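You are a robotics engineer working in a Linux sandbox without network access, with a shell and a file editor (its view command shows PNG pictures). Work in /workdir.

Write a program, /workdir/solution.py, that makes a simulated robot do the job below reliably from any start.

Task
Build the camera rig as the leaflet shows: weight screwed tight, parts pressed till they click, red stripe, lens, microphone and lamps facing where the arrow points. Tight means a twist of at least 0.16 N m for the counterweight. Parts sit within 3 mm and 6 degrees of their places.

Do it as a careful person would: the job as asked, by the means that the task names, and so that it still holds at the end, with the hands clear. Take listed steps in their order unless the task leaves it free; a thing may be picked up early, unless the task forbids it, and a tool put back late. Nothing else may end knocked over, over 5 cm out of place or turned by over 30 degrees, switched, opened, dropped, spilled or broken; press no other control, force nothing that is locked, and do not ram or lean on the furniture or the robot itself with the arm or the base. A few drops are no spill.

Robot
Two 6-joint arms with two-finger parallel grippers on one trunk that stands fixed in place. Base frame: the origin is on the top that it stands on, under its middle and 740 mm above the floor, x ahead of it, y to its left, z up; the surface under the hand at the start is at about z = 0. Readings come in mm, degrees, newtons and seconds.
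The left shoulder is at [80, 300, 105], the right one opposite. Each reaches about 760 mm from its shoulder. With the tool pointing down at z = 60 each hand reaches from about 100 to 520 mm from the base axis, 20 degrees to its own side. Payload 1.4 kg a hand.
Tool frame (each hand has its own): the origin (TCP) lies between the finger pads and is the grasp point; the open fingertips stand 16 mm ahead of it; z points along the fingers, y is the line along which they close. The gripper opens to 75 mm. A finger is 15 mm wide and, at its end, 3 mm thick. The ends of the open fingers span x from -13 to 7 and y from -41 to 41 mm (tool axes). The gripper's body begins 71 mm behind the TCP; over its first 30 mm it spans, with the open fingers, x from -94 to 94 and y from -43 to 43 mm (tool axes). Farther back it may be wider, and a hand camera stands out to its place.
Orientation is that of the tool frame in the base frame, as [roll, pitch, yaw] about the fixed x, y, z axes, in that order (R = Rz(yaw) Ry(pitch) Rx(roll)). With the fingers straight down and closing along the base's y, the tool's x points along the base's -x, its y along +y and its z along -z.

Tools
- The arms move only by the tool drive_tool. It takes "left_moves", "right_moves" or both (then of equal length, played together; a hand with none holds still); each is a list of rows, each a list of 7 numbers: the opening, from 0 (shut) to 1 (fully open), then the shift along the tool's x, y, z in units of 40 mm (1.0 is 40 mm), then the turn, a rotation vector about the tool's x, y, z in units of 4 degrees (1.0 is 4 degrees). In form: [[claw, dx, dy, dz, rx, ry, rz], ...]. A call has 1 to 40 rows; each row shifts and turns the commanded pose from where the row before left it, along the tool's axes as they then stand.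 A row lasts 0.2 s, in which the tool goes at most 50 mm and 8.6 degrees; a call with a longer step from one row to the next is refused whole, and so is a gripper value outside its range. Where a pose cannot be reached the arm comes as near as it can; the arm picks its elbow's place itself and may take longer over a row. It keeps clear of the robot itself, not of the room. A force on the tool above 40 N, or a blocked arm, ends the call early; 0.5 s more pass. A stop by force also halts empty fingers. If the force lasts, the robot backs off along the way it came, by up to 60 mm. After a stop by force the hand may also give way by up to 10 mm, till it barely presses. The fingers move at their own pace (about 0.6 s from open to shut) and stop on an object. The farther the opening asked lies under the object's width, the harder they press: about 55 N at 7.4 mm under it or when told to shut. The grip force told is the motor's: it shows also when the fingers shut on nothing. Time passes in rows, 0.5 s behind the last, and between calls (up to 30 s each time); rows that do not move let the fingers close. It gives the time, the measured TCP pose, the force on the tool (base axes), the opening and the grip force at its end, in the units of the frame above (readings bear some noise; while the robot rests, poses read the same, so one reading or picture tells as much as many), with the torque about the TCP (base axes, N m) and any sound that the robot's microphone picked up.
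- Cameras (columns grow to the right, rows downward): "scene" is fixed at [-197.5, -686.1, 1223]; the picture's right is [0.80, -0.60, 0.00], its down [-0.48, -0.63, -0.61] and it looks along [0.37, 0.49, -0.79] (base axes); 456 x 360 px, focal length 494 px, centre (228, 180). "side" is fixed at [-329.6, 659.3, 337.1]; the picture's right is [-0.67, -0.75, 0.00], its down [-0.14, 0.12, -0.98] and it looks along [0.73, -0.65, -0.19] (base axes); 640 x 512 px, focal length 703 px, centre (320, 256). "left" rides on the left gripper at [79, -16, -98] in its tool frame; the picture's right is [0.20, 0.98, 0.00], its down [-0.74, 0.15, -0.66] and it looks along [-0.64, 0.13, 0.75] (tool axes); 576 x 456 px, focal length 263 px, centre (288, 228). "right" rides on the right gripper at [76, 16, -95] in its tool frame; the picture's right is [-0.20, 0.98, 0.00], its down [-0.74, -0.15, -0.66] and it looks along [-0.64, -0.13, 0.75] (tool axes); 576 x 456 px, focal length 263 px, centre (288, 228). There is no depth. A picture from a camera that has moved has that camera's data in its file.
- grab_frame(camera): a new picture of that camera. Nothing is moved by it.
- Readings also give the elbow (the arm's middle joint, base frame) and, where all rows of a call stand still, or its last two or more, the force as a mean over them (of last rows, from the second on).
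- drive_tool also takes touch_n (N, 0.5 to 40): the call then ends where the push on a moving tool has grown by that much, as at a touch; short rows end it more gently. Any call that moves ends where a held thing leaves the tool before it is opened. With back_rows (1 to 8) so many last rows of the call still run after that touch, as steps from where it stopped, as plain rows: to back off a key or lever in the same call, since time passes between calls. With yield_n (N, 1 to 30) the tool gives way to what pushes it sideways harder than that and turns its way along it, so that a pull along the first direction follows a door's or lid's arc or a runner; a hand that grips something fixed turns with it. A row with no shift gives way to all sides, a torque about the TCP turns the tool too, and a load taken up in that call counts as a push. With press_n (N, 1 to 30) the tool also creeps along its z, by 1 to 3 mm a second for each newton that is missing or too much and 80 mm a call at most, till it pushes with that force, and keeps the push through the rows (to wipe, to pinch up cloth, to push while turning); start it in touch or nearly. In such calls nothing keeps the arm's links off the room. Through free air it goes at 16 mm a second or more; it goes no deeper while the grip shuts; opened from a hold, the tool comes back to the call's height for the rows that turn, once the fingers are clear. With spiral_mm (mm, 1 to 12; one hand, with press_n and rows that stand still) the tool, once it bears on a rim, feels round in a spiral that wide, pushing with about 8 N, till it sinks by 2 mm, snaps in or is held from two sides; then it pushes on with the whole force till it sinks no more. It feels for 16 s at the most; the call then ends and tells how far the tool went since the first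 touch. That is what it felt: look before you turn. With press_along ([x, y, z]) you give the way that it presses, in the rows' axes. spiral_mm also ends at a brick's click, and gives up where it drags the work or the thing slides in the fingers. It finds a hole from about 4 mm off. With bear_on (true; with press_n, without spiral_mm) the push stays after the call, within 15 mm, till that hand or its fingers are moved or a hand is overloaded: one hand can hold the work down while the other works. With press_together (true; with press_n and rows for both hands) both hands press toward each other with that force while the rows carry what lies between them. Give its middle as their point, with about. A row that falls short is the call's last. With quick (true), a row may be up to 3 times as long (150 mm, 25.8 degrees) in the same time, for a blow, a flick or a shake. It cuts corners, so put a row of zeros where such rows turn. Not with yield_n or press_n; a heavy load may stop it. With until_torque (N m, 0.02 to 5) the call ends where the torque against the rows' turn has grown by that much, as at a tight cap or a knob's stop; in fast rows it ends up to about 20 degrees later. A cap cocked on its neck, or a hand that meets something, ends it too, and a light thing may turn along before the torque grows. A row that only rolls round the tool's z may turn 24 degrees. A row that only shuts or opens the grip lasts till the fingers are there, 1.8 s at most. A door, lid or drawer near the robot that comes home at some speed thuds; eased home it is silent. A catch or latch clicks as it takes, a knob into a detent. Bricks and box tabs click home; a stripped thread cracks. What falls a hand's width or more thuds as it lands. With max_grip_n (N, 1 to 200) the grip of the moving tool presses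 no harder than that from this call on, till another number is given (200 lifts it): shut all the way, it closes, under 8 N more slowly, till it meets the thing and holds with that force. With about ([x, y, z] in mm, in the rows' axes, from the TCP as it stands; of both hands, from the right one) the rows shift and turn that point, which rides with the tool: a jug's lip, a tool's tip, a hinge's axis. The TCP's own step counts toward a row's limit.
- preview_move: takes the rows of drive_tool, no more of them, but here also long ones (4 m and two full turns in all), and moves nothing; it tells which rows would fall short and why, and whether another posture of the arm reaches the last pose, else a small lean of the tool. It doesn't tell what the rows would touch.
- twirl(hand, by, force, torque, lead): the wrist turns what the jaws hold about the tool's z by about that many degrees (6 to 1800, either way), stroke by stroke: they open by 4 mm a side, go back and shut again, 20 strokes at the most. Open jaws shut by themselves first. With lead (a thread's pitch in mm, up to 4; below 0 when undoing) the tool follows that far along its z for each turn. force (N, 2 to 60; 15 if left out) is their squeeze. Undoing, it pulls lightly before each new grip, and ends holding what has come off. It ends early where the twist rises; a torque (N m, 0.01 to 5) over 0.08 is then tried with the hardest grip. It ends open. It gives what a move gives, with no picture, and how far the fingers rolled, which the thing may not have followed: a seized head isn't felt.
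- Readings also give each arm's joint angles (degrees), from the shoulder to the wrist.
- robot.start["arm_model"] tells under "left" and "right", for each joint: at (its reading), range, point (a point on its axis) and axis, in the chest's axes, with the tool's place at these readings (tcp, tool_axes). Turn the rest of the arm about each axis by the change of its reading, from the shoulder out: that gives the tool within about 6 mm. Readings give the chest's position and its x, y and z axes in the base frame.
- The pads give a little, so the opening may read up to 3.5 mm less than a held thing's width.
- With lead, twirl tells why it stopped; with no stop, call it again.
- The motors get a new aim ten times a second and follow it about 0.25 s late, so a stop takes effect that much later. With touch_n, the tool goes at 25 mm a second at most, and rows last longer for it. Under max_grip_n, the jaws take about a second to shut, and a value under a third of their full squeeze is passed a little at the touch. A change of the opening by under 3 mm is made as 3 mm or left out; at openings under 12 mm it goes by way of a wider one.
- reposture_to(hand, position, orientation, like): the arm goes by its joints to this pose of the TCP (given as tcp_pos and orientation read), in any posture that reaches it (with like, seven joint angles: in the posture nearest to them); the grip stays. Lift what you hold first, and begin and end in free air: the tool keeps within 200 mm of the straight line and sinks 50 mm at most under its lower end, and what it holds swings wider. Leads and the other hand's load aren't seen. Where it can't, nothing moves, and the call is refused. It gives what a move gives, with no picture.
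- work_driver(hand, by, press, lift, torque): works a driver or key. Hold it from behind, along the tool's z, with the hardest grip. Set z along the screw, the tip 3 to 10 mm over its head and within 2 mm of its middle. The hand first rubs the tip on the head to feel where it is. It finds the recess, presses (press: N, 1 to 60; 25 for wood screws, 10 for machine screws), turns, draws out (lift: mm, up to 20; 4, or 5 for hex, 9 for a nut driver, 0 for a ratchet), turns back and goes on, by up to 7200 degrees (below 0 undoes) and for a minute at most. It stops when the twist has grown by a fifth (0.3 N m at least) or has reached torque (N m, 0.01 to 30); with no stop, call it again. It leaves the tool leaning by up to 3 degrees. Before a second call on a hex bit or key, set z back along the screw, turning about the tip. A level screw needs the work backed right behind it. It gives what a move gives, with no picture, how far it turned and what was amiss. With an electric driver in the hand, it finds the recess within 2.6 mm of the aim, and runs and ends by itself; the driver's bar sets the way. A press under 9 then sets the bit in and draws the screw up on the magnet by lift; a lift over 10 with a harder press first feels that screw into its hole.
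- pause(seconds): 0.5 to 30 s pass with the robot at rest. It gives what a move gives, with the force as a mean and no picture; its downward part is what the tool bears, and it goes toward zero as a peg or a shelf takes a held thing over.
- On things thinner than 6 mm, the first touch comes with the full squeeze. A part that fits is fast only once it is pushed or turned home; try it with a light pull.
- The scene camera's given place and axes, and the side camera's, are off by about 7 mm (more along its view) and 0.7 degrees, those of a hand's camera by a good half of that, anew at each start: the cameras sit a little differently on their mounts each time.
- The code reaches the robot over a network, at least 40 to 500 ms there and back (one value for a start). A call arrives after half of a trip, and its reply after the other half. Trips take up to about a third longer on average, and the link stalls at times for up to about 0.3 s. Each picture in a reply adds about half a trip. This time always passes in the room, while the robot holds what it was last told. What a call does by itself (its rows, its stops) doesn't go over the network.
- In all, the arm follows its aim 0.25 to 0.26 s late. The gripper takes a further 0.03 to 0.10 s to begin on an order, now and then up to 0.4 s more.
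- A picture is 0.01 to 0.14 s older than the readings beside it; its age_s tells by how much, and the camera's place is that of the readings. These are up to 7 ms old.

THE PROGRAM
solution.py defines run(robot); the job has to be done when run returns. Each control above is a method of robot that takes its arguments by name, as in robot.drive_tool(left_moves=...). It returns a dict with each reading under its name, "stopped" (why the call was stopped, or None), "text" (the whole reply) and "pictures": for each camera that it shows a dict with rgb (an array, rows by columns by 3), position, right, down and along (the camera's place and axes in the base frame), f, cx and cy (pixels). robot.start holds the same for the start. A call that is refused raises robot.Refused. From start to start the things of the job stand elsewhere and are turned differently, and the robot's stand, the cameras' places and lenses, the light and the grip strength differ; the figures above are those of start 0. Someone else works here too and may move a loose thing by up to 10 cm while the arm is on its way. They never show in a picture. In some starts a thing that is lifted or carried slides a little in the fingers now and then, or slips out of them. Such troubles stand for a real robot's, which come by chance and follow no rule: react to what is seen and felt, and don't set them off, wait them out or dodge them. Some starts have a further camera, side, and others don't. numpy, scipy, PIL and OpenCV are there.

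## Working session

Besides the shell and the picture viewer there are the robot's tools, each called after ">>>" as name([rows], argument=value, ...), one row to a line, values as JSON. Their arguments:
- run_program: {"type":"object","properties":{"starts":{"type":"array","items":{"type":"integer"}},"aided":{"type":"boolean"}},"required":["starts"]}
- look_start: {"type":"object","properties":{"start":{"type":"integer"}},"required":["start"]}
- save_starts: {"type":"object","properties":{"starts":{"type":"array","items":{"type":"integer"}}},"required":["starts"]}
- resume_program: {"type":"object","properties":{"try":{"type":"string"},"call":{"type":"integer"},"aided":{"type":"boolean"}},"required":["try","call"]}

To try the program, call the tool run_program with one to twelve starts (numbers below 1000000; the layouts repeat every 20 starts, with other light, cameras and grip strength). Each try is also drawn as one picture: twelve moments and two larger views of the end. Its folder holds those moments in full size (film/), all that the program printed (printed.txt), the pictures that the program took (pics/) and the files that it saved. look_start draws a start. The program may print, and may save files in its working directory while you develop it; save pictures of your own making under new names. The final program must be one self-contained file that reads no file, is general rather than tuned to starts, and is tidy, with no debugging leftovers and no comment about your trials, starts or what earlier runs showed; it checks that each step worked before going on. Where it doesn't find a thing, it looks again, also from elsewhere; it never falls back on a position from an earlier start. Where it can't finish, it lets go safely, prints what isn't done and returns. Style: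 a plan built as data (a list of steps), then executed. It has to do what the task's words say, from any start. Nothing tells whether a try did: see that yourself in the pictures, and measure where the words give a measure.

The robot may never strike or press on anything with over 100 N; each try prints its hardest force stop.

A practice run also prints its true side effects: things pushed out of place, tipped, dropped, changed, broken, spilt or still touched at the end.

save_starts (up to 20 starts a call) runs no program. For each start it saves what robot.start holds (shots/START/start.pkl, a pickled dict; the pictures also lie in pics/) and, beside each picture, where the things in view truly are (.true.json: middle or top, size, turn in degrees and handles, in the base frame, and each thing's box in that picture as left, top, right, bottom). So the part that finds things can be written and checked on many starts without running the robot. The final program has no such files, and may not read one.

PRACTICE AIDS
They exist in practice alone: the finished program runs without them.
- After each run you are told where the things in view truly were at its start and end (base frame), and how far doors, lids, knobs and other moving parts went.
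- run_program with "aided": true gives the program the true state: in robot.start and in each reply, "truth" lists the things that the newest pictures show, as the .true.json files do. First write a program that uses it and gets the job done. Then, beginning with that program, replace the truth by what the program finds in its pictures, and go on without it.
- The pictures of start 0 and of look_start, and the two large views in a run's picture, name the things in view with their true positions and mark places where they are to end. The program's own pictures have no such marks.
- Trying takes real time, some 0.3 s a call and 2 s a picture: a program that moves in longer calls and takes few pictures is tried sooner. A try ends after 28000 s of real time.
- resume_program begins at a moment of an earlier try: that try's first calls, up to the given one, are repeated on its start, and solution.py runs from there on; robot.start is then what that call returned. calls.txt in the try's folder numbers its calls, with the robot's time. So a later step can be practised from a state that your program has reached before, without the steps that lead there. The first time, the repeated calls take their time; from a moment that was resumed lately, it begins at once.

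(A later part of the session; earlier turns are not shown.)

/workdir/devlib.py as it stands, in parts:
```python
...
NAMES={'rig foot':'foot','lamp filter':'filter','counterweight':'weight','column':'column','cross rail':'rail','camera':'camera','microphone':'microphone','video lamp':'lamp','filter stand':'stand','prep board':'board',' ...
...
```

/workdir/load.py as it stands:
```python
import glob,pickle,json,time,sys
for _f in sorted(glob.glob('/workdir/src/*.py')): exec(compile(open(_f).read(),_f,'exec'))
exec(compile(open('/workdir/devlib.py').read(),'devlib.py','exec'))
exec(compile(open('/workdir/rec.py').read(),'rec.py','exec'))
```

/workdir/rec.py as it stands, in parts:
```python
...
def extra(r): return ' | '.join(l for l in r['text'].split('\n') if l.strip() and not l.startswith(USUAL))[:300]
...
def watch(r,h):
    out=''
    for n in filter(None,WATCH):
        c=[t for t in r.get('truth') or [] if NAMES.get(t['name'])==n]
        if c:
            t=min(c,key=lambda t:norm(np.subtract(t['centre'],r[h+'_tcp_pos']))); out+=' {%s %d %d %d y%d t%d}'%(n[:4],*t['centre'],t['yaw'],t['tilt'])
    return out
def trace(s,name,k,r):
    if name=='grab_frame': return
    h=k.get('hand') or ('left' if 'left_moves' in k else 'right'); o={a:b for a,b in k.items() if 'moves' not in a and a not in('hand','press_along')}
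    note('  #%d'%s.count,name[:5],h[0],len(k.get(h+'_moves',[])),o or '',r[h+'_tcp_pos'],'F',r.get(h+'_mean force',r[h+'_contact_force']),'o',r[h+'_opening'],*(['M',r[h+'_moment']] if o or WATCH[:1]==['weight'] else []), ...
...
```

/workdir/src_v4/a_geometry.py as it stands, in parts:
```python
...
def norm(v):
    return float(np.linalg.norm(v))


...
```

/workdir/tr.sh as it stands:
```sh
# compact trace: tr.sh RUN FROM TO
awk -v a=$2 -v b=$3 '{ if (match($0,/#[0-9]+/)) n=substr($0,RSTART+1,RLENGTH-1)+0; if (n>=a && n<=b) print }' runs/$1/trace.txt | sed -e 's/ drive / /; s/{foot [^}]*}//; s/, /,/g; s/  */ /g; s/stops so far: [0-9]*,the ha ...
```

>>> run_program(starts=[120,121,122,123,124,125,126,127,128,129], aided=true)

```text
start 120: the program ran to its end; ended at 1772 s after 682 calls; force stops 0; side effects: none; picture: runs/018_start120/film.png
truly, at the start (base frame, mm): rig foot middle [318.0, -70.0, 28.0], turned -90.0 degrees; lamp filter middle [273.0, -360.0, 49.0], turned -90.0 degrees; lamp filter middle [323.0, -360.0, 49.0], turned -90.0 degrees; counterweight middle [245.0, -230.0, 26.0], turned -112.0 degrees; column middle [268.0, 70.0, 65.0], turned -90.0 degrees; cross rail middle [527.0, -204.0, 14.0], turned -87.0 degrees; camera middle [192.0, 154.0, 46.0], turned 20.0 degrees; microphone middle [473.0, 224.0, 33.0], turned -87.0 degrees; video lamp middle [438.0, -295.0, 58.0], turned -94.0 degrees; video lamp middle [470.0, -402.0, 58.0], turned 50.0 degrees; filter stand middle [298.0, -360.0, 18.0], turned -90.0 degrees; towel tub middle [433.0, 475.0, 30.0], turned -90.0 degrees; blue tea towel middle [437.0, 477.0, 20.0], its own corners [[512.0, 385.0, 12.0], [474.0, 581.0, 5.0], [358.0, 575.0, 22.0],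 [354.0, 384.0, 44.0]], 25% lying open; camera rig leaflet middle [629.0, 169.0, 133.0], turned -90.0 degrees; prep board middle [353.0, -70.0, 5.0], turned -90.0 degrees; orange t-shirt middle [641.0, -225.0, 40.0], its own corners (two of the hem, then the upper outer ends) [[661.0, -175.0, 5.0], [657.0, -240.0, 6.0], [662.0, -310.0, 5.0], [600.0, -159.0, 5.0]], the middle of its top edge [649.0, -277.0, 52.0], 17% lying open
truly, at the end (base frame, mm): rig foot middle [319.0, -70.0, 28.0], turned -90.0 degrees; lamp filter middle [297.0, 45.0, 222.0], turned -90.0 degrees; lamp filter middle [299.0, -186.0, 223.0], turned -90.0 degrees; counterweight middle [381.0, -70.0, 43.0], turned -46.0 degrees; column middle [304.0, -70.0, 82.0], turned -178.0 degrees; cross rail middle [304.0, -70.0, 141.0], turned -90.0 degrees; camera middle [285.0, -70.0, 180.0], turned -90.0 degrees; microphone middle [297.0, -70.0, 232.0], turned -90.0 degrees; video lamp middle [304.0, -185.0, 192.0], turned -90.0 degrees; video lamp middle [304.0, 45.0, 191.0], turned -90.0 degrees; filter stand middle [298.0, -360.0, 18.0], turned -90.0 degrees; blue tea towel middle [437.0, 477.0, 20.0], its own corners [[512.0, 385.0, 12.0], [474.0, 581.0, 5.0], [358.0, 575.0, 22.0], [354.0, 384.0, 44.0]], 25% lying open; towel tub middle [433.0, 475.0, 30.0], turned -90.0 degrees; green napkin middle [434.0, -578.0, 20.0], its own corners [[363.0, -666.0, 6.0], [509.0, -658.0, 6.0], [512.0, -522.0, 7.0], [354.0, -528.0, 5.0]], 27% lying open; napkin tub middle [433.0, -645.0, 30.0], turned -90.0 degrees; red napkin middle [433.0, -711.0, 20.0], its own corners [[355.0, -764.0, 23.0], [513.0, -770.0, 7.0], [512.0, -647.0, 5.0], [358.0, -648.0, 10.0]], 24% lying open
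Setback: the rail did not go over its peg.
Setback: the rail did not go over its peg.
Setback: the camera did not click.
Setback: no clear way for the right arm.
calls 682 cpu 245 wall 2193

start 121: the program ran to its end; ended at 1699 s after 707 calls; force stops 0; side effects: none; picture: runs/018_start121/film.png
truly, at the start (base frame, mm): rig foot middle [318.0, 30.0, 28.0], turned -90.0 degrees; lamp filter middle [273.0, -260.0, 49.0], turned -90.0 degrees; lamp filter middle [323.0, -260.0, 49.0], turned -90.0 degrees; counterweight middle [297.0, -137.0, 26.0], turned -16.0 degrees; column middle [268.0, 170.0, 65.0], turned -90.0 degrees; cross rail middle [465.0, 30.0, 24.0], turned -90.0 degrees; camera middle [270.0, 262.0, 47.0], turned 16.0 degrees; microphone middle [455.0, 319.0, 33.0], turned 24.0 degrees; video lamp middle [391.0, -220.0, 58.0], turned 176.0 degrees; video lamp middle [438.0, -300.0, 58.0], turned -86.0 degrees; filter stand middle [298.0, -260.0, 18.0], turned -90.0 degrees; green napkin middle [434.0, -478.0, 20.0], its own corners [[363.0, -566.0, 6.0], [509.0, -558.0, 6.0], [512.0, -422.0, 7.0], [354.0, -428.0, 5.0]], 27% lying open; camera rig leaflet middle [627.0, 259.0, 133.0], turned -90.0 degrees; napkin tub middle [433.0, -545.0, 30.0], turned -90.0 degrees; prep board middle [353.0, 30.0, 5.0], turned -90.0 degrees; towel tub middle [433.0, 575.0, 30.0], turned -90.0 degrees
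truly, at the end (base frame, mm): rig foot middle [319.0, 30.0, 28.0], turned -90.0 degrees; lamp filter middle [300.0, 145.0, 223.0], turned 91.0 degrees; lamp filter middle [299.0, -84.0, 223.0], turned -89.0 degrees; counterweight middle [381.0, 30.0, 43.0], turned 51.0 degrees; column middle [304.0, 30.0, 82.0], turned 90.0 degrees; cross rail middle [304.0, 30.0, 141.0], turned -89.0 degrees; camera middle [285.0, 29.0, 180.0], turned -89.0 degrees; microphone middle [297.0, 30.0, 232.0], turned -90.0 degrees; video lamp middle [306.0, -85.0, 191.0], turned -89.0 degrees; video lamp middle [305.0, 145.0, 192.0], turned -89.0 degrees; green napkin middle [434.0, -478.0, 20.0], its own corners [[363.0, -566.0, 6.0], [509.0, -558.0, 6.0], [512.0, -422.0, 7.0], [354.0, -428.0, 5.0]], 27% lying open; napkin tub middle [433.0, -545.0, 30.0], turned -90.0 degrees; red napkin middle [433.0, -611.0, 20.0], its own corners [[355.0, -664.0, 23.0], [513.0, -670.0, 7.0], [512.0, -547.0, 5.0], [358.0, -548.0, 10.0]], 24% lying open; towel tub middle [433.0, 575.0, 30.0], turned -90.0 degrees; blue tea towel middle [437.0, 577.0, 20.0], its own corners [[512.0, 485.0, 12.0], [474.0, 681.0, 5.0], [358.0, 675.0, 22.0], [354.0, 484.0, 44.0]], 25% lying open; filter stand middle [301.0, -257.0, 18.0], turned -85.0 degrees
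Setback: the column slipped out of the fingers.
Setback: the rail did not go over its peg.
Setback: the rail did not go over its peg.
Setback: the lamp did not go over its peg.
Setback: the filter is not where it was.
calls 707 cpu 262 wall 2211

start 122: the program ran to its end; ended at 1328 s after 530 calls; force stops 0; side effects: none; picture: runs/018_start122/film.png
truly, at the start (base frame, mm): rig foot middle [322.0, -54.0, 28.0], turned -89.0 degrees; lamp filter middle [280.0, -345.0, 49.0], turned -89.0 degrees; lamp filter middle [330.0, -344.0, 49.0], turned -89.0 degrees; counterweight middle [248.0, -234.0, 26.0], turned -117.0 degrees; column middle [270.0, 85.0, 65.0], turned -89.0 degrees; cross rail middle [469.0, -53.0, 24.0], turned -89.0 degrees; camera middle [223.0, 190.0, 47.0], turned 145.0 degrees; microphone middle [467.0, 249.0, 33.0], turned 26.0 degrees; video lamp middle [387.0, -346.0, 58.0], turned -71.0 degrees; video lamp middle [506.0, -303.0, 58.0], turned -74.0 degrees; filter stand middle [305.0, -344.0, 18.0], turned -89.0 degrees; towel tub middle [433.0, 475.0, 30.0], turned -90.0 degrees; blue tea towel middle [437.0, 477.0, 20.0], its own corners [[512.0, 385.0, 12.0], [474.0, 581.0, 5.0], [358.0, 575.0, 22.0], [354.0, 384.0, 44.0]], 25% lying open; camera rig leaflet middle [623.0, 160.0, 133.0], turned -90.0 degrees; orange t-shirt middle [641.0, -225.0, 40.0], its own corners (two of the hem, then the upper outer ends) [[661.0, -175.0, 5.0], [657.0, -240.0, 6.0], [662.0, -310.0, 5.0], [600.0, -159.0, 5.0]], the middle of its top edge [649.0, -277.0, 52.0], 17% lying open; prep board middle [357.0, -54.0, 5.0], turned -89.0 degrees
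truly, at the end (base frame, mm): rig foot middle [323.0, -54.0, 28.0], turned -89.0 degrees; lamp filter middle [301.0, 58.0, 223.0], turned -91.0 degrees; lamp filter middle [307.0, -170.0, 223.0], turned -90.0 degrees; counterweight middle [385.0, -53.0, 43.0], turned -46.0 degrees; column middle [308.0, -54.0, 82.0], turned -177.0 degrees; cross rail middle [308.0, -54.0, 141.0], turned -90.0 degrees; camera middle [289.0, -54.0, 180.0], turned -90.0 degrees; microphone middle [301.0, -54.0, 232.0], turned -89.0 degrees; video lamp middle [308.0, 59.0, 192.0], turned -91.0 degrees; video lamp middle [311.0, -169.0, 192.0], turned -90.0 degrees; filter stand middle [304.0, -344.0, 18.0], turned -90.0 degrees; blue tea towel middle [437.0, 477.0, 20.0], its own corners [[512.0, 385.0, 12.0], [474.0, 581.0, 5.0], [358.0, 575.0, 22.0], [354.0, 384.0, 44.0]], 25% lying open; towel tub middle [433.0, 475.0, 30.0], turned -90.0 degrees; green napkin middle [434.0, -578.0, 20.0], its own corners [[363.0, -666.0, 6.0], [509.0, -658.0, 6.0], [512.0, -522.0, 7.0], [354.0, -528.0, 5.0]], 27% lying open; napkin tub middle [433.0, -645.0, 30.0], turned -90.0 degrees; red napkin middle [433.0, -711.0, 20.0], its own corners [[355.0, -764.0, 23.0], [513.0, -770.0, 7.0], [512.0, -647.0, 5.0], [358.0, -648.0, 10.0]], 24% lying open
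Setback: the fingers shut to 0.0 mm on the lamp.
calls 530 cpu 209 wall 1842

start 123: the program ran to its end; ended at 1621 s after 662 calls; force stops 0; side effects: rig lamp1 is still touched; picture: runs/018_start123/film.png
truly, at the start (base frame, mm): rig foot middle [325.0, -51.0, 28.0], turned -84.0 degrees; lamp filter middle [273.0, -360.0, 49.0], turned -90.0 degrees; lamp filter middle [323.0, -360.0, 49.0], turned -90.0 degrees; counterweight middle [296.0, -246.0, 26.0], turned -95.0 degrees; column middle [268.0, 70.0, 65.0], turned -90.0 degrees; cross rail middle [453.0, 121.0, 24.0], turned -91.0 degrees; camera middle [217.0, 178.0, 47.0], turned 18.0 degrees; microphone middle [373.0, 268.0, 33.0], turned -136.0 degrees; video lamp middle [522.0, -306.0, 54.0], turned 38.0 degrees; video lamp middle [561.0, -383.0, 49.0], turned 155.0 degrees; filter stand middle [298.0, -360.0, 18.0], turned -90.0 degrees; towel tub middle [433.0, 475.0, 30.0], turned -90.0 degrees; blue tea towel middle [437.0, 477.0, 20.0], its own corners [[512.0, 385.0, 12.0], [474.0, 581.0, 5.0], [358.0, 575.0, 22.0], [354.0, 384.0, 44.0]], 25% lying open; camera rig leaflet middle [627.0, 169.0, 133.0], turned -91.0 degrees; prep board middle [353.0, -70.0, 5.0], turned -90.0 degrees; orange t-shirt middle [642.0, -225.0, 40.0], its own corners (two of the hem, then the upper outer ends) [[663.0, -174.0, 5.0], [659.0, -240.0, 6.0], [664.0, -309.0, 5.0], [600.0, -158.0, 5.0]], the middle of its top edge [650.0, -280.0, 46.0], 17% lying open
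truly, at the end (base frame, mm): rig foot middle [325.0, -51.0, 28.0], turned -84.0 degrees; lamp filter middle [273.0, -360.0, 49.0], turned -90.0 degrees; lamp filter middle [323.0, -360.0, 49.0], turned -90.0 degrees; counterweight middle [387.0, -45.0, 43.0], turned -17.0 degrees; column middle [310.0, -53.0, 82.0], turned -172.0 degrees; cross rail middle [310.0, -53.0, 141.0], turned -85.0 degrees; camera middle [291.0, -55.0, 180.0], turned -85.0 degrees; microphone middle [303.0, -54.0, 232.0], turned -85.0 degrees; video lamp middle [319.0, -168.0, 191.0], turned -86.0 degrees; video lamp middle [235.0, -517.0, 237.0], turned -142.0 degrees; filter stand middle [298.0, -360.0, 18.0], turned -90.0 degrees; blue tea towel middle [437.0, 477.0, 20.0], its own corners [[512.0, 385.0, 12.0], [474.0, 581.0, 5.0], [358.0, 575.0, 22.0], [354.0, 384.0, 44.0]], 25% lying open; towel tub middle [433.0, 475.0, 30.0], turned -90.0 degrees; green napkin middle [434.0, -578.0, 20.0], its own corners [[363.0, -666.0, 6.0], [509.0, -658.0, 6.0], [512.0, -522.0, 7.0], [354.0, -528.0, 5.0]], 27% lying open; napkin tub middle [433.0, -645.0, 30.0], turned -90.0 degrees; red napkin middle [433.0, -711.0, 20.0], its own corners [[355.0, -764.0, 23.0], [513.0, -770.0, 7.0], [512.0, -647.0, 5.0], [358.0, -648.0, 10.0]], 24% lying open
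Setback: the rail did not go over its peg.
Setback: the rail did not go over its peg.
Setback: no clear way for the right arm.
Setback: no way was found to bring the second lamp.
Setback: no way was found to bring the second lamp.
Setback: no way was found to bring the second lamp.
Setback: no way was found to bring the second lamp.
Setback: no way was found to bring the second lamp.
Setback: no way was found to bring the second lamp.
Not done: press the second lamp.
Not done: slide the first filter.
Not done: slide the second filter.
Not done: inspect the rig.
calls 662 cpu 334 wall 2366

start 124: the program ran to its end; ended at 1917 s after 723 calls; force stops 0; side effects: none; picture: runs/018_start124/film.png
truly, at the start (base frame, mm): rig foot middle [268.0, -20.0, 28.0], turned -90.0 degrees; lamp filter middle [223.0, -310.0, 49.0], turned -90.0 degrees; lamp filter middle [273.0, -310.0, 49.0], turned -90.0 degrees; counterweight middle [176.0, -142.0, 26.0], turned -109.0 degrees; column middle [218.0, 120.0, 65.0], turned -90.0 degrees; cross rail middle [408.0, -14.0, 24.0], turned 89.0 degrees; camera middle [161.0, 204.0, 47.0], turned -94.0 degrees; microphone middle [282.0, 152.0, 33.0], turned -20.0 degrees; video lamp middle [281.0, -187.0, 58.0], turned -104.0 degrees; video lamp middle [343.0, -332.0, 58.0], turned 14.0 degrees; filter stand middle [248.0, -310.0, 18.0], turned -90.0 degrees; camera rig leaflet middle [580.0, 211.0, 133.0], turned -88.0 degrees; orange t-shirt middle [591.0, -175.0, 40.0], its own corners (two of the hem, then the upper outer ends) [[611.0, -125.0, 5.0], [607.0, -190.0, 6.0], [612.0, -260.0, 5.0], [550.0, -109.0, 5.0]], the middle of its top edge [599.0, -227.0, 52.0], 17% lying open; blue tea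 towel middle [387.0, 527.0, 20.0], its own corners [[462.0, 435.0, 12.0], [424.0, 631.0, 5.0], [308.0, 625.0, 22.0], [304.0, 434.0, 44.0]], 25% lying open; towel tub middle [383.0, 525.0, 30.0], turned -90.0 degrees; laundry tub middle [596.0, -175.0, 35.0], turned -90.0 degrees
truly, at the end (base frame, mm): rig foot middle [268.0, -20.0, 28.0], turned -90.0 degrees; lamp filter middle [223.0, -310.0, 49.0], turned -90.0 degrees; counterweight middle [330.0, -20.0, 43.0], turned -56.0 degrees; column middle [253.0, -20.0, 82.0], turned -89.0 degrees; cross rail middle [253.0, -20.0, 141.0], turned -90.0 degrees; camera middle [234.0, -20.0, 180.0], turned -90.0 degrees; microphone middle [246.0, -20.0, 232.0], turned -89.0 degrees; video lamp middle [254.0, -135.0, 192.0], turned -90.0 degrees; video lamp middle [254.0, 95.0, 191.0], turned -90.0 degrees; blue tea towel middle [387.0, 527.0, 20.0], its own corners [[462.0, 435.0, 12.0], [424.0, 631.0, 5.0], [308.0, 625.0, 22.0], [304.0, 434.0, 44.0]], 25% lying open; towel tub middle [383.0, 525.0, 30.0], turned -90.0 degrees; green napkin middle [384.0, -528.0, 20.0], its own corners [[313.0, -616.0, 6.0], [459.0, -608.0, 6.0], [462.0, -472.0, 7.0], [304.0, -478.0, 5.0]], 27% lying open; napkin tub middle [383.0, -595.0, 30.0], turned -90.0 degrees; filter stand middle [248.0, -310.0, 18.0], turned -90.0 degrees; red napkin middle [383.0, -661.0, 20.0], its own corners [[305.0, -714.0, 23.0], [463.0, -720.0, 7.0], [462.0, -597.0, 5.0], [308.0, -598.0, 10.0]], 24% lying open
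Setback: the microphone is not where it was.
Setback: the fingers shut to 0.0 mm on the filter.
Setback: the fingers shut to 0.0 mm on the filter.
Setback: the fingers shut to 0.0 mm on the filter.
Setback: no way was found to bring the first filter.
Setback: no way was found to bring the first filter.
Setback: no way was found to bring the first filter.
Setback: the filter slipped out of the fingers.
Not done: slide the first filter.
Not done: slide the second filter.
Not done: inspect the rig.
calls 723 cpu 290 wall 2501

start 125: the program ran to its end; ended at 1620 s after 692 calls; force stops 0; side effects: none; picture: runs/018_start125/film.png
truly, at the start (base frame, mm): rig foot middle [319.0, 13.0, 28.0], turned -90.0 degrees; lamp filter middle [275.0, -277.0, 49.0], turned -90.0 degrees; lamp filter middle [325.0, -277.0, 49.0], turned -90.0 degrees; counterweight middle [190.0, -137.0, 22.0], turned 107.0 degrees; column middle [268.0, 153.0, 65.0], turned -90.0 degrees; cross rail middle [466.0, 13.0, 24.0], turned -90.0 degrees; camera middle [256.0, 241.0, 47.0], turned -42.0 degrees; microphone middle [418.0, 339.0, 33.0], turned -112.0 degrees; video lamp middle [430.0, -222.0, 58.0], turned -26.0 degrees; video lamp middle [484.0, -319.0, 58.0], turned -127.0 degrees; filter stand middle [300.0, -277.0, 18.0], turned -90.0 degrees; green napkin middle [434.0, -478.0, 20.0], its own corners [[363.0, -566.0, 6.0], [509.0, -558.0, 6.0], [512.0, -422.0, 7.0], [354.0, -428.0, 5.0]], 27% lying open; camera rig leaflet middle [623.0, 260.0, 133.0], turned -90.0 degrees; napkin tub middle [433.0, -545.0, 30.0], turned -90.0 degrees; towel tub middle [433.0, 575.0, 30.0], turned -90.0 degrees; blue tea towel middle [437.0, 577.0, 20.0], its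 own corners [[512.0, 485.0, 12.0], [474.0, 681.0, 5.0], [358.0, 675.0, 22.0], [354.0, 484.0, 44.0]], 25% lying open
truly, at the end (base frame, mm): rig foot middle [319.0, 13.0, 28.0], turned -90.0 degrees; lamp filter middle [295.0, 126.0, 223.0], turned -89.0 degrees; lamp filter middle [305.0, -102.0, 223.0], turned -88.0 degrees; counterweight middle [381.0, 13.0, 43.0], turned 161.0 degrees; column middle [304.0, 13.0, 82.0], turned -90.0 degrees; cross rail middle [304.0, 13.0, 141.0], turned -88.0 degrees; camera middle [285.0, 12.0, 180.0], turned -88.0 degrees; microphone middle [297.0, 12.0, 232.0], turned -90.0 degrees; video lamp middle [310.0, -102.0, 192.0], turned -88.0 degrees; video lamp middle [301.0, 126.0, 192.0], turned -89.0 degrees; green napkin middle [434.0, -478.0, 20.0], its own corners [[363.0, -566.0, 6.0], [509.0, -558.0, 6.0], [512.0, -422.0, 7.0], [354.0, -428.0, 5.0]], 27% lying open; napkin tub middle [433.0, -545.0, 30.0], turned -90.0 degrees; towel tub middle [433.0, 575.0, 30.0], turned -90.0 degrees; blue tea towel middle [437.0, 577.0, 20.0], its own corners [[512.0, 485.0, 12.0], [474.0, 681.0, 5.0], [358.0, 675.0, 22.0], [354.0, 484.0, 44.0]], 25% lying open; filter stand middle [301.0, -277.0, 18.0], turned -90.0 degrees; red napkin middle [433.0, -611.0, 20.0], its own corners [[355.0, -664.0, 23.0], [513.0, -670.0, 7.0], [512.0, -547.0, 5.0], [358.0, -548.0, 10.0]], 24% lying open
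Setback: the weight did not go over its stud.
Setback: the rail did not go over its peg.
Setback: the rail did not go over its peg.
Setback: the rail did not go over its peg.
Setback: the camera is not where it was.
Setback: no way was found to bring the second lamp.
calls 692 cpu 259 wall 2111

start 126: the program ran to its end; ended at 1048 s after 309 calls; force stops 0; side effects: none; picture: runs/018_start126/film.png
truly, at the start (base frame, mm): rig foot middle [320.0, 70.0, 28.0], turned -90.0 degrees; lamp filter middle [275.0, -220.0, 49.0], turned -90.0 degrees; lamp filter middle [325.0, -220.0, 49.0], turned -90.0 degrees; counterweight middle [193.0, -94.0, 23.0], turned -29.0 degrees; column middle [270.0, 210.0, 65.0], turned -90.0 degrees; cross rail middle [456.0, 117.0, 24.0], turned -88.0 degrees; camera middle [269.0, 319.0, 47.0], turned -28.0 degrees; microphone middle [402.0, 322.0, 33.0], turned 180.0 degrees; video lamp middle [596.0, -272.0, 14.0], turned 84.0 degrees; video lamp middle [400.0, -261.0, 58.0], turned -128.0 degrees; filter stand middle [300.0, -220.0, 18.0], turned -90.0 degrees; green napkin middle [434.0, -428.0, 20.0], its own corners [[363.0, -516.0, 6.0], [509.0, -508.0, 6.0], [512.0, -372.0, 7.0], [354.0, -378.0, 5.0]], 27% lying open; camera rig leaflet middle [632.0, 304.0, 133.0], turned -89.0 degrees; napkin tub middle [433.0, -495.0, 30.0], turned -90.0 degrees; prep board middle [355.0, 71.0, 5.0], turned -90.0 degrees; red napkin middle [433.0, -561.0, 20.0], its own corners [[355.0, -614.0, 23.0], [513.0, -620.0, 7.0], [512.0, -497.0, 5.0], [358.0, -498.0, 10.0]], 24% lying open
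truly, at the end (base frame, mm): rig foot middle [319.0, 70.0, 28.0], turned -90.0 degrees; lamp filter middle [275.0, -220.0, 49.0], turned -90.0 degrees; lamp filter middle [325.0, -220.0, 49.0], turned -90.0 degrees; counterweight middle [284.0, 383.0, 34.0], turned 105.0 degrees; column middle [269.0, 210.0, 65.0], turned -90.0 degrees; cross rail middle [455.0, 116.0, 24.0], turned -88.0 degrees; camera middle [268.0, 316.0, 47.0], turned -27.0 degrees; microphone middle [401.0, 321.0, 33.0], turned 180.0 degrees; video lamp middle [596.0, -272.0, 14.0], turned 84.0 degrees; video lamp middle [400.0, -262.0, 58.0], turned -128.0 degrees; napkin tub middle [433.0, -495.0, 30.0], turned -90.0 degrees; red napkin middle [433.0, -561.0, 20.0], its own corners [[355.0, -614.0, 23.0], [513.0, -620.0, 7.0], [512.0, -497.0, 5.0], [358.0, -498.0, 10.0]], 24% lying open; green napkin middle [434.0, -428.0, 20.0], its own corners [[363.0, -516.0, 6.0], [509.0, -508.0, 6.0], [512.0, -372.0, 7.0], [354.0, -378.0, 5.0]], 27% lying open; towel tub middle [433.0, 625.0, 30.0], turned -90.0 degrees; blue tea towel middle [437.0, 627.0, 20.0], its own corners [[512.0, 535.0, 12.0], [474.0, 731.0, 5.0], [358.0, 725.0, 22.0], [354.0, 534.0, 44.0]], 25% lying open; filter stand middle [300.0, -220.0, 18.0], turned -90.0 degrees
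Setback: no way was found to bring the counterweight.
Setback: no way was found to bring the counterweight.
Setback: no way was found to bring the counterweight.
Setback: no way was found to bring the counterweight.
Setback: no way was found to bring the counterweight.
Setback: no way was found to bring the counterweight.
Setback: no way was found to bring the counterweight.
While leaving off: the weight is not where it was.
Not done: mount the counterweight.
Not done: tighten the counterweight.
Not done: press the column.
Not done: press the cross rail.
Not done: press the camera.
Not done: press the microphone.
Not done: press the first lamp.
Not done: press the second lamp.
Not done: slide the first filter.
Not done: slide the second filter.
Not done: inspect the rig.
calls 309 cpu 1313 wall 2945

start 127: the program ran to its end; ended at 1014 s after 461 calls; force stops 0; side effects: none; picture: runs/018_start127/film.png
truly, at the start (base frame, mm): rig foot middle [318.0, 30.0, 28.0], turned -90.0 degrees; lamp filter middle [273.0, -260.0, 49.0], turned -90.0 degrees; lamp filter middle [323.0, -260.0, 49.0], turned -90.0 degrees; counterweight middle [256.0, -98.0, 26.0], turned -168.0 degrees; column middle [268.0, 170.0, 65.0], turned -90.0 degrees; cross rail middle [476.0, 116.0, 24.0], turned -95.0 degrees; camera middle [246.0, 258.0, 47.0], turned -98.0 degrees; microphone middle [403.0, 316.0, 33.0], turned -44.0 degrees; video lamp middle [454.0, -201.0, 58.0], turned -58.0 degrees; video lamp middle [403.0, -288.0, 58.0], turned 51.0 degrees; filter stand middle [298.0, -260.0, 18.0], turned -90.0 degrees; green napkin middle [434.0, -478.0, 20.0], its own corners [[363.0, -566.0, 6.0], [509.0, -558.0, 6.0], [512.0, -422.0, 7.0],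 [354.0, -428.0, 5.0]], 27% lying open; camera rig leaflet middle [623.0, 260.0, 133.0], turned -90.0 degrees; napkin tub middle [433.0, -545.0, 30.0], turned -90.0 degrees; prep board middle [353.0, 30.0, 5.0], turned -90.0 degrees; towel tub middle [433.0, 575.0, 30.0], turned -90.0 degrees
truly, at the end (base frame, mm): rig foot middle [318.0, 30.0, 28.0], turned -90.0 degrees; lamp filter middle [301.0, 144.0, 222.0], turned 89.0 degrees; lamp filter middle [293.0, -85.0, 222.0], turned -91.0 degrees; counterweight middle [380.0, 30.0, 43.0], turned -121.0 degrees; column middle [303.0, 30.0, 82.0], turned -90.0 degrees; cross rail middle [303.0, 30.0, 141.0], turned -92.0 degrees; camera middle [284.0, 31.0, 180.0], turned -92.0 degrees; microphone middle [296.0, 31.0, 232.0], turned -93.0 degrees; video lamp middle [300.0, -85.0, 191.0], turned -91.0 degrees; video lamp middle [307.0, 145.0, 191.0], turned -91.0 degrees; green napkin middle [434.0, -478.0, 20.0], its own corners [[363.0, -566.0, 6.0], [509.0, -558.0, 6.0], [512.0, -422.0, 7.0], [354.0, -428.0, 5.0]], 27% lying open; napkin tub middle [433.0, -545.0, 30.0], turned -90.0 degrees; red napkin middle [433.0, -611.0, 20.0], its own corners [[355.0, -664.0, 23.0], [513.0, -670.0, 7.0], [512.0, -547.0, 5.0], [358.0, -548.0, 10.0]], 24% lying open; towel tub middle [433.0, 575.0, 30.0], turned -90.0 degrees; blue tea towel middle [437.0, 577.0, 20.0], its own corners [[512.0, 485.0, 12.0], [474.0, 681.0, 5.0], [358.0, 675.0, 22.0], [354.0, 484.0, 44.0]], 25% lying open; filter stand middle [298.0, -260.0, 18.0], turned -90.0 degrees
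calls 461 cpu 161 wall 1441

start 128: the program ran to its end; ended at 1001 s after 469 calls; force stops 0; side effects: none; picture: runs/018_start128/film.png
truly, at the start (base frame, mm): rig foot middle [318.0, 130.0, 28.0], turned -90.0 degrees; lamp filter middle [273.0, -160.0, 49.0], turned -90.0 degrees; lamp filter middle [323.0, -160.0, 49.0], turned -90.0 degrees; counterweight middle [268.0, -20.0, 26.0], turned -90.0 degrees; column middle [268.0, 270.0, 65.0], turned -90.0 degrees; cross rail middle [455.0, 166.0, 24.0], turned 86.0 degrees; camera middle [256.0, 402.0, 47.0], turned 156.0 degrees; microphone middle [401.0, 408.0, 33.0], turned 56.0 degrees; video lamp middle [432.0, -120.0, 58.0], turned -111.0 degrees; video lamp middle [456.0, -232.0, 58.0], turned 65.0 degrees; green napkin middle [434.0, -378.0, 20.0], its own corners [[363.0, -466.0, 6.0], [509.0, -458.0, 6.0], [512.0, -322.0, 7.0], [354.0, -328.0, 5.0]], 27% lying open; napkin tub middle [433.0, -445.0, 30.0], turned -90.0 degrees; filter stand middle [298.0, -160.0, 18.0], turned -90.0 degrees; prep board middle [353.0, 130.0, 5.0], turned -90.0 degrees; camera rig leaflet middle [631.0, 365.0, 133.0], turned -91.0 degrees; red napkin middle [433.0, -511.0, 20.0], its own corners [[355.0, -564.0, 23.0], [513.0, -570.0, 7.0], [512.0, -447.0, 5.0], [358.0, -448.0, 10.0]], 24% lying open
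truly, at the end (base frame, mm): rig foot middle [319.0, 130.0, 28.0], turned -90.0 degrees; lamp filter middle [300.0, 14.0, 223.0], turned -91.0 degrees; lamp filter middle [299.0, 244.0, 223.0], turned -90.0 degrees; counterweight middle [381.0, 130.0, 43.0], turned -67.0 degrees; column middle [304.0, 130.0, 82.0], turned -92.0 degrees; cross rail middle [304.0, 130.0, 141.0], turned -90.0 degrees; camera middle [285.0, 130.0, 180.0], turned -90.0 degrees; microphone middle [297.0, 130.0, 232.0], turned -91.0 degrees; video lamp middle [306.0, 15.0, 192.0], turned -91.0 degrees; video lamp middle [304.0, 245.0, 192.0], turned -90.0 degrees; red napkin middle [433.0, -511.0, 20.0], its own corners [[355.0, -564.0, 23.0], [513.0, -570.0, 7.0], [512.0, -447.0, 5.0], [358.0, -448.0, 10.0]], 24% lying open; napkin tub middle [433.0, -445.0, 30.0], turned -90.0 degrees; green napkin middle [434.0, -378.0, 20.0], its own corners [[363.0, -466.0, 6.0], [509.0, -458.0, 6.0], [512.0, -322.0, 7.0], [354.0, -328.0, 5.0]], 27% lying open; towel tub middle [433.0, 675.0, 30.0], turned -90.0 degrees; blue tea towel middle [437.0, 677.0, 20.0], its own corners [[512.0, 585.0, 12.0], [474.0, 781.0, 5.0], [358.0, 775.0, 22.0], [354.0, 584.0, 44.0]], 25% lying open; filter stand middle [298.0, -160.0, 18.0], turned -90.0 degrees
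Setback: the camera did not go over its peg.
calls 469 cpu 158 wall 1450

start 129: the program ran to its end; ended at 1536 s after 550 calls; force stops 0; side effects: rig lamp0 is still touched; picture: runs/018_start129/film.png
truly, at the start (base frame, mm): rig foot middle [318.0, 30.0, 28.0], turned -90.0 degrees; lamp filter middle [273.0, -260.0, 49.0], turned -90.0 degrees; lamp filter middle [323.0, -260.0, 49.0], turned -90.0 degrees; counterweight middle [210.0, -127.0, 26.0], turned -79.0 degrees; column middle [268.0, 170.0, 65.0], turned -90.0 degrees; cross rail middle [400.0, -90.0, 24.0], turned 4.0 degrees; camera middle [274.0, 298.0, 47.0], turned -84.0 degrees; microphone middle [375.0, 285.0, 33.0], turned -139.0 degrees; video lamp middle [544.0, -349.0, 14.0], turned 29.0 degrees; video lamp middle [404.0, -252.0, 58.0], turned -177.0 degrees; filter stand middle [298.0, -260.0, 18.0], turned -90.0 degrees; green napkin middle [434.0, -478.0, 20.0], its own corners [[363.0, -566.0, 6.0], [509.0, -558.0, 6.0], [512.0, -422.0, 7.0], [354.0, -428.0, 5.0]], 27% lying open; camera rig leaflet middle [623.0, 260.0, 133.0], turned -90.0 degrees; napkin tub middle [433.0, -545.0, 30.0], turned -90.0 degrees; prep board middle [353.0, 30.0, 5.0], turned -90.0 degrees; towel tub middle [433.0, 575.0, 30.0], turned -90.0 degrees
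truly, at the end (base frame, mm): rig foot middle [318.0, 30.0, 28.0], turned -90.0 degrees; lamp filter middle [273.0, -260.0, 49.0], turned -90.0 degrees; lamp filter middle [323.0, -260.0, 49.0], turned -90.0 degrees; counterweight middle [380.0, 30.0, 43.0], turned -25.0 degrees; column middle [303.0, 30.0, 82.0], turned -92.0 degrees; cross rail middle [303.0, 30.0, 141.0], turned -89.0 degrees; camera middle [284.0, 37.0, 187.0], turned -92.0 degrees; microphone middle [296.0, 44.0, 238.0], turned -93.0 degrees; video lamp middle [246.0, -515.0, 212.0], turned 40.0 degrees; video lamp middle [306.0, -85.0, 191.0], turned -89.0 degrees; green napkin middle [434.0, -478.0, 20.0], its own corners [[363.0, -566.0, 6.0], [509.0, -558.0, 6.0], [512.0, -422.0, 7.0], [354.0, -428.0, 5.0]], 27% lying open; napkin tub middle [433.0, -545.0, 30.0], turned -90.0 degrees; towel tub middle [433.0, 575.0, 30.0], turned -90.0 degrees; blue tea towel middle [437.0, 577.0, 20.0], its own corners [[512.0, 485.0, 12.0], [474.0, 681.0, 5.0], [358.0, 675.0, 22.0], [354.0, 484.0, 44.0]], 25% lying open; red napkin middle [433.0, -611.0, 20.0], its own corners [[355.0, -664.0, 23.0], [513.0, -670.0, 7.0], [512.0, -547.0, 5.0], [358.0, -548.0, 10.0]], 24% lying open; filter stand middle [298.0, -260.0, 18.0], turned -90.0 degrees
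Setback: the rail did not go over its peg.
Setback: no way was found to bring the second lamp.
Setback: no way was found to bring the second lamp.
Setback: no way was found to bring the second lamp.
Setback: no way was found to bring the second lamp.
Setback: no way was found to bring the second lamp.
Setback: no way was found to bring the second lamp.
Setback: no way was found to bring the second lamp.
Not done: press the second lamp.
Not done: slide the first filter.
Not done: slide the second filter.
Not done: inspect the rig.
calls 550 cpu 240 wall 2134
```

```bash
cd /workdir; cat o3.txt | awk 'NF>2' | cut -c1-150; for r in 120 121 122 123 124 125 127 128 129; do echo -n "$r: "; awk '/^STEP/{s=$3} /ENTERED/{gsub(/, /,","); printf "%s%s ", substr(s,1,3), $2}' runs/018_start$r/trace.txt | grep -o "cro[^ ]*" | tr '\n' ' '; echo; done; n=$(grep -m1 "STEP press cross" runs/018_start120/trace.txt | grep -o "[0-9]*$"); bash tr.sh 018_start120 $((n+9)) $((n+26)) 170 | grep -v look
```

```text
016_start103 167 napk![6, -13, 1, 0, 0]
017_start105 46 lamp![-347, -22, -15, 157, 100]
016_start108 30 towe![3, 17, 1, 1, 0]
017_start110 55 weig![1, -2, 1, 0, 123]
017_start111 32 weig![-2, 0, 2, 0, -5]
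017_start112 27 napk![5, -12, 1, 0, 0]
017_start113 31 napk![4, -22, 1, 0, 0]
017_start116 64 napk![4, -17, 0, 0, 0]
Traceback (most recent call last):
  File "/workdir/t26.py", line 5, in <module>
    E.rounds=1; E.look_round=lambda: V; E.calibrate=lambda *a:None; job.find(PLAN[0])
  File "/workdir/src/l_job.py", line 251, in find
    raise Miss('the foot and its board were not found')
load.Miss: the foot and its board were not found
Traceback (most recent call last):
  File "/workdir/t26.py", line 5, in <module>
    E.rounds=1; E.look_round=lambda: V; E.calibrate=lambda *a:None; job.find(PLAN[0])
  File "/workdir/src/l_job.py", line 251, in find
    raise Miss('the foot and its board were not found')
load.Miss: the foot and its board were not found
007_start3 65 napk![6, -17, 1, 1, 0]
120: cro[-0.3,0.6,11.0,1.1,1.4,-0.3] cro[0.1,0.1,10.4,1.2,1.4,0.1] cro[0.1,-2.4,0.7,-0.8,0.3,0.4] 
121: cro[-0.9,0.6,10.1,0.4,3.6,0.5] cro[-1.5,-0.3,9.9,1.3,3.0,0.9] cro[1.0,-2.3,1.4,-0.0,-1.5,0.2] 
122: cro[0.3,-1.0,-1.2,0.4,-0.5,0.1] 
123: cro[1.8,-0.5,8.8,0.3,-2.6,-0.4] cro[1.1,-0.4,9.8,0.8,-3.2,-0.7] cro[-2.9,-0.7,1.9,0.2,0.3,0.3] 
124: cro[-0.5,-0.4,4.6,-0.1,0.3,0.0] 
125: cro[1.4,-0.8,10.6,0.1,-1.5,-0.3] cro[3.1,-1.0,10.3,0.1,-0.7,0.6] cro[-0.2,-0.6,9.8,1.6,1.9,0.1] cro[-0.2,-1.1,3.5,-0.5,-0.0,-0.2] 
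127: cro[-0.2,-0.3,5.1,-0.2,-0.2,0.0] 
128: cro[-0.5,-0.7,3.7,-0.0,0.1,0.0] 
129: cro[2.4,0.8,9.0,-0.4,-3.4,-0.5] cro[0.6,-1.9,5.5,0.6,0.4,-0.8] 
 #176 r 29 [303.8,-71.6,185.8] F [5.4,3.7,1.0] o 29.7 {rail 303 -69 174 y-90 t2} 
 #177 l 40 [184.6,-34.5,215.3] F [1.2,3.1,-2.1] o 0.0 {rail 303 -69 174 y-90 t2} 
 CHECK foot moved [-0.1,0.1,0.0,-0.0,-0.0,0.0] est [318.1,-71.3,26.9,-0.0,0.1,-89.8] true [318.0,-70.0,28.0] y -90.0 t 0
 CHECK rail moved [-0.3,0.0,-0.2,-0.5,0.1,-0.1] est [302.5,-71.6,175.6,0.1,0.0,-90.2] true [303.0,-69.0,174.0] y -90.0 t 2
 #180 r 6 [303.8,-72.6,163.9] F [2.7,2.5,-0.8] o 29.7 {rail 302 -69 153 y-90 t2} 
 CHECK rail moved [-0.2,-0.6,-0.2,-2.1,0.2,0.1] est [302.1,-72.1,153.8,-2.4,0.7,-89.6] true [302.0,-69.0,153.0] y -90.0 t 2
 #183 r 1 [305.6,-72.7,163.6] F [4.6,4.5,2.1] o 29.7 {rail 305 -70 152 y-91 t1} 
 #184 r 7 [305.9,-72.9,160.7] F [0.1,0.5,14.7] o 29.7 {rail 305 -70 151 y-91 t2} 
 #185 r 1 [305.7,-72.6,161.0] F [-2.3,-2.1,8.2] o 29.7 {rail 305 -70 151 y-91 t1} 
 #186 r 6 {'press_n': 8,'spiral_mm': 4} [305.8,-73.0,161.3] F [-0.58,-0.57,8.83] o 29.7 M [-0.07,0.09,0.01] went: [0.5,-0.2,0.3] {rail 305 -70 151 y-92 t2} 
 #187 r 1 [306.1,-73.2,161.7] F [-2.0,-1.9,0.3] o 29.7 {rail 305 -70 151 y-91 t2} 
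 ENTERED [-0.3,0.6,11.0,1.1,1.4,-0.3] of 10.0
 CHECK rail moved [-0.0,-0.2,0.1,-0.5,-0.1,0.0] est [304.8,-72.7,152.4,0.1,1.8,-90.9] true [305.0,-70.0,151.0] y -91.0 t 2
 #190 r 4 [304.0,-76.3,184.7] F [-3.0,-2.7,-4.0] o 29.7 {rail 303 -73 174 y-91 t0} 
 CHECK rail moved [0.0,0.1,0.0,0.1,-0.0,-0.0] est [302.4,-75.6,174.9,-0.9,0.6,-90.6] true [303.0,-73.0,174.0] y -91.0 t 0
SETBACK #191 Miss('the rail did not go over its peg')
STEP press cross rail #191
 LEG line_up rail right grip 0 tilt 16 cost 2.6 last #191
 #192 l 40 [234.0,509.1,240.2] F [-0.42,-0.57,-1.58] o 0.0 {rail 303 -73 174 y-91 t1} 
 #193 r 3 [306.1,-73.5,184.9] F [-2.2,-1.9,-3.4] o 29.7 {rail 305 -70 174 y-91 t0} 
```

```bash
cd /workdir && cat > t41.py <<'EOF'
from load import *
for run in sys.argv[1:]:
    L=pickle.load(open(f'runs/{run}/log.pkl','rb'))
    for i,(n,k,r) in enumerate(L):
        if 'spiral_mm' in k:
            h='left' if 'left_moves' in k else 'right'
            p=np.array(r[h+'_tcp_pos']); t=min((t for t in r['truth'] if NAMES.get(t['name'])),key=lambda t:norm(p-t['centre']))
            print(run[-3:],i,NAMES[t['name']][:4],'%.1fs'%(r['clock']-L[i-1][2]['clock']),extra(r).replace('the %s tool went since the first touch'%h,'')[:150], r['stopped'])
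EOF
python t41.py 018_start12{0,1,3,5,8,9}; python - <<'EOF'
import pickle
L=pickle.load(open('/workdir/runs/018_start120/log.pkl','rb'))
print([t for t in L[186][2]['truth'] if t['name'] in('cross rail','column')])
EOF
```

```text
120 157 colu 3.4s : [-0.1, 0.1, -15.4] | stopped in row 6 (right hand): it sank and bears again, or is held from two sides; the commanded pose is now the measured one stopped in row 6 (right hand): it sank and bears again, or is held from two sides; the commanded pose is now the measured one
120 186 rail 17.1s : [0.5, -0.2, 0.3] None
120 204 rail 17.1s : [-0.1, -0.3, 0.2] None
120 271 rail 3.6s : [0.0, -0.1, -7.6] | stopped in row 6 (left hand): it sank and bears again, or is held from two sides; the commanded pose is now the measured one stopped in row 6 (left hand): it sank and bears again, or is held from two sides; the commanded pose is now the measured one
121 222 colu 10.6s : [-2.2, 4.0, -17.0] | stopped in row 6 (left hand): it sank and bears again, or is held from two sides; the commanded pose is now the measured one stopped in row 6 (left hand): it sank and bears again, or is held from two sides; the commanded pose is now the measured one
121 259 rail 17.0s : [0.5, -0.2, 0.2] None
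121 276 rail 16.9s : [0.3, 0.1, 0.3] None
121 347 rail 3.6s : [-0.6, 0.3, -7.9] | stopped in row 6 (left hand): it sank and bears again, or is held from two sides; the commanded pose is now the measured one stopped in row 6 (left hand): it sank and bears again, or is held from two sides; the commanded pose is now the measured one
121 534 lamp 16.9s : [-0.4, 0.2, -0.7] None
123 196 rail 17.0s : [0.6, -0.3, 0.0] None
123 217 rail 17.0s : [0.4, -0.3, 0.2] None
123 288 rail 7.4s : [0.3, 1.8, -8.3] | stopped in row 6 (right hand): it sank and bears again, or is held from two sides; the commanded pose is now the measured one stopped in row 6 (right hand): it sank and bears again, or is held from two sides; the commanded pose is now the measured one
123 320 came 17.4s : [1.1, 1.2, -0.9] None
125 64 weig 17.1s : [-0.4, 0.2, -0.1] None
125 87 weig 4.2s : [0.2, 0.7, -5.7] | stopped in row 6 (right hand): it sank and bears again, or is held from two sides; the commanded pose is now the measured one stopped in row 6 (right hand): it sank and bears again, or is held from two sides; the commanded pose is now the measured one
125 249 rail 17.1s : [-0.2, -0.7, 0.0] None
125 266 rail 17.1s : [-0.2, -0.4, 0.0] None
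125 335 rail 17.1s : [0.1, -0.3, 0.1] None
125 433 came 17.4s : [0.9, 0.5, -0.5] None
128 220 came 3.4s : [-0.2, 1.0, -5.3] | stopped in row 6 (left hand): it sank and bears again, or is held from two sides; the commanded pose is now the measured one stopped in row 6 (left hand): it sank and bears again, or is held from two sides; the commanded pose is now the measured one
128 237 came 2.0s : [-0.1, 0.5, -5.5] | stopped in row 6 (left hand): it sank and bears again, or is held from two sides; the commanded pose is now the measured one stopped in row 6 (left hand): it sank and bears again, or is held from two sides; the commanded pose is now the measured one
128 295 micr 4.3s : [-0.1, 0.7, -0.9] | heard: snap | stopped in row 6 (left hand): it sank and bears again, or is held from two sides; the commanded pose is now the me stopped in row 6 (left hand): it sank and bears again, or is held from two sides; the commanded pose is now the measured one
129 158 colu 4.1s : [0.8, -0.6, -6.7] | stopped in row 6 (left hand): it sank and bears again, or is held from two sides; the commanded pose is now the measured one stopped in row 6 (left hand): it sank and bears again, or is held from two sides; the commanded pose is now the measured one
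129 197 rail 17.2s : [0.7, -0.1, -0.7] None
129 215 rail 14.3s : [-2.0, 2.4, -5.3] | stopped in row 6 (left hand): it sank and bears again, or is held from two sides; the commanded pose is now the measured one stopped in row 6 (left hand): it sank and bears again, or is held from two sides; the commanded pose is now the measured one
[{'name': 'column', 'centre': [303.0, -70.0, 82.0], 'size': [26.0, 26.0, 110.0], 'yaw': -178.0, 'tilt': 0, 'foot_top_z': [27.0, 137.0]}, {'name': 'cross rail', 'centre': [305.0, -70.0, 151.0], 'size': [280.0, 30.0, 28.0], 'yaw': -92.0, 'tilt': 2, 'foot_top_z': [133.0, 170.0]}]
```

```bash
cd /workdir && cat t24.py | head -30; grep -n -A8 "^def peg" src/b_shapes.py
```

```text
from rp import *
def at_check(run,n,P=None):
    """job restored just before the check that takes picture n"""
    L=Log(run); C=pickle.load(open(L.dir+'/checks.pkl','rb'))
    d,arms,bodies=[c for c in C if c[0]['count']<n][-1]
    st=L.start if L.first==0 else pickle.load(open(sorted(glob.glob(L.dir+'/ck_*.pkl'))[0],'rb'))['start']
    r=Replay.__new__(Replay); r.log=L.log; r.start=st; r.i=d['count']+1-L.first
    job=Job(Recorder(r,st,d['count'])); restore(job,d); w=job.world
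    return job,[w.arms[a] for a in arms],[w.bodies[b] for b in bodies]
if __name__=='__main__':
    ims=[]
    for n in map(int,sys.argv[2:]):
        job,arms,bodies=at_check(sys.argv[1],n); w=job.world
        vs=[job.eyes.view(a) for a in arms]; v=vs[min(len(vs)-1,n-(w.robot.count-len(vs))-1)]
        ims.append(overlay(w,v,1.5))
    tile(ims,W=1730)
69:def peg(x, y, z, width, depth, chamfer=1.5):
70-    """A steel peg between two heights: its sides mirror the dark ground, its cap is bright."""
71-    rings = [[(x + sx * (width / 2 - c), y + sy * (depth / 2 - c), z[1] - chamfer + c)
72-              for sx, sy in ((-1, -1), (1, -1), (1, 1), (-1, 1))] for c in (0, chamfer)]
73-    return [box((x - width / 2, x + width / 2), (y - depth / 2, y + depth / 2),
74-                (z[0], z[1] - chamfer), 'mirror'), Solid(rings, 'steel')]
75-
76-
77-class Shape:
```

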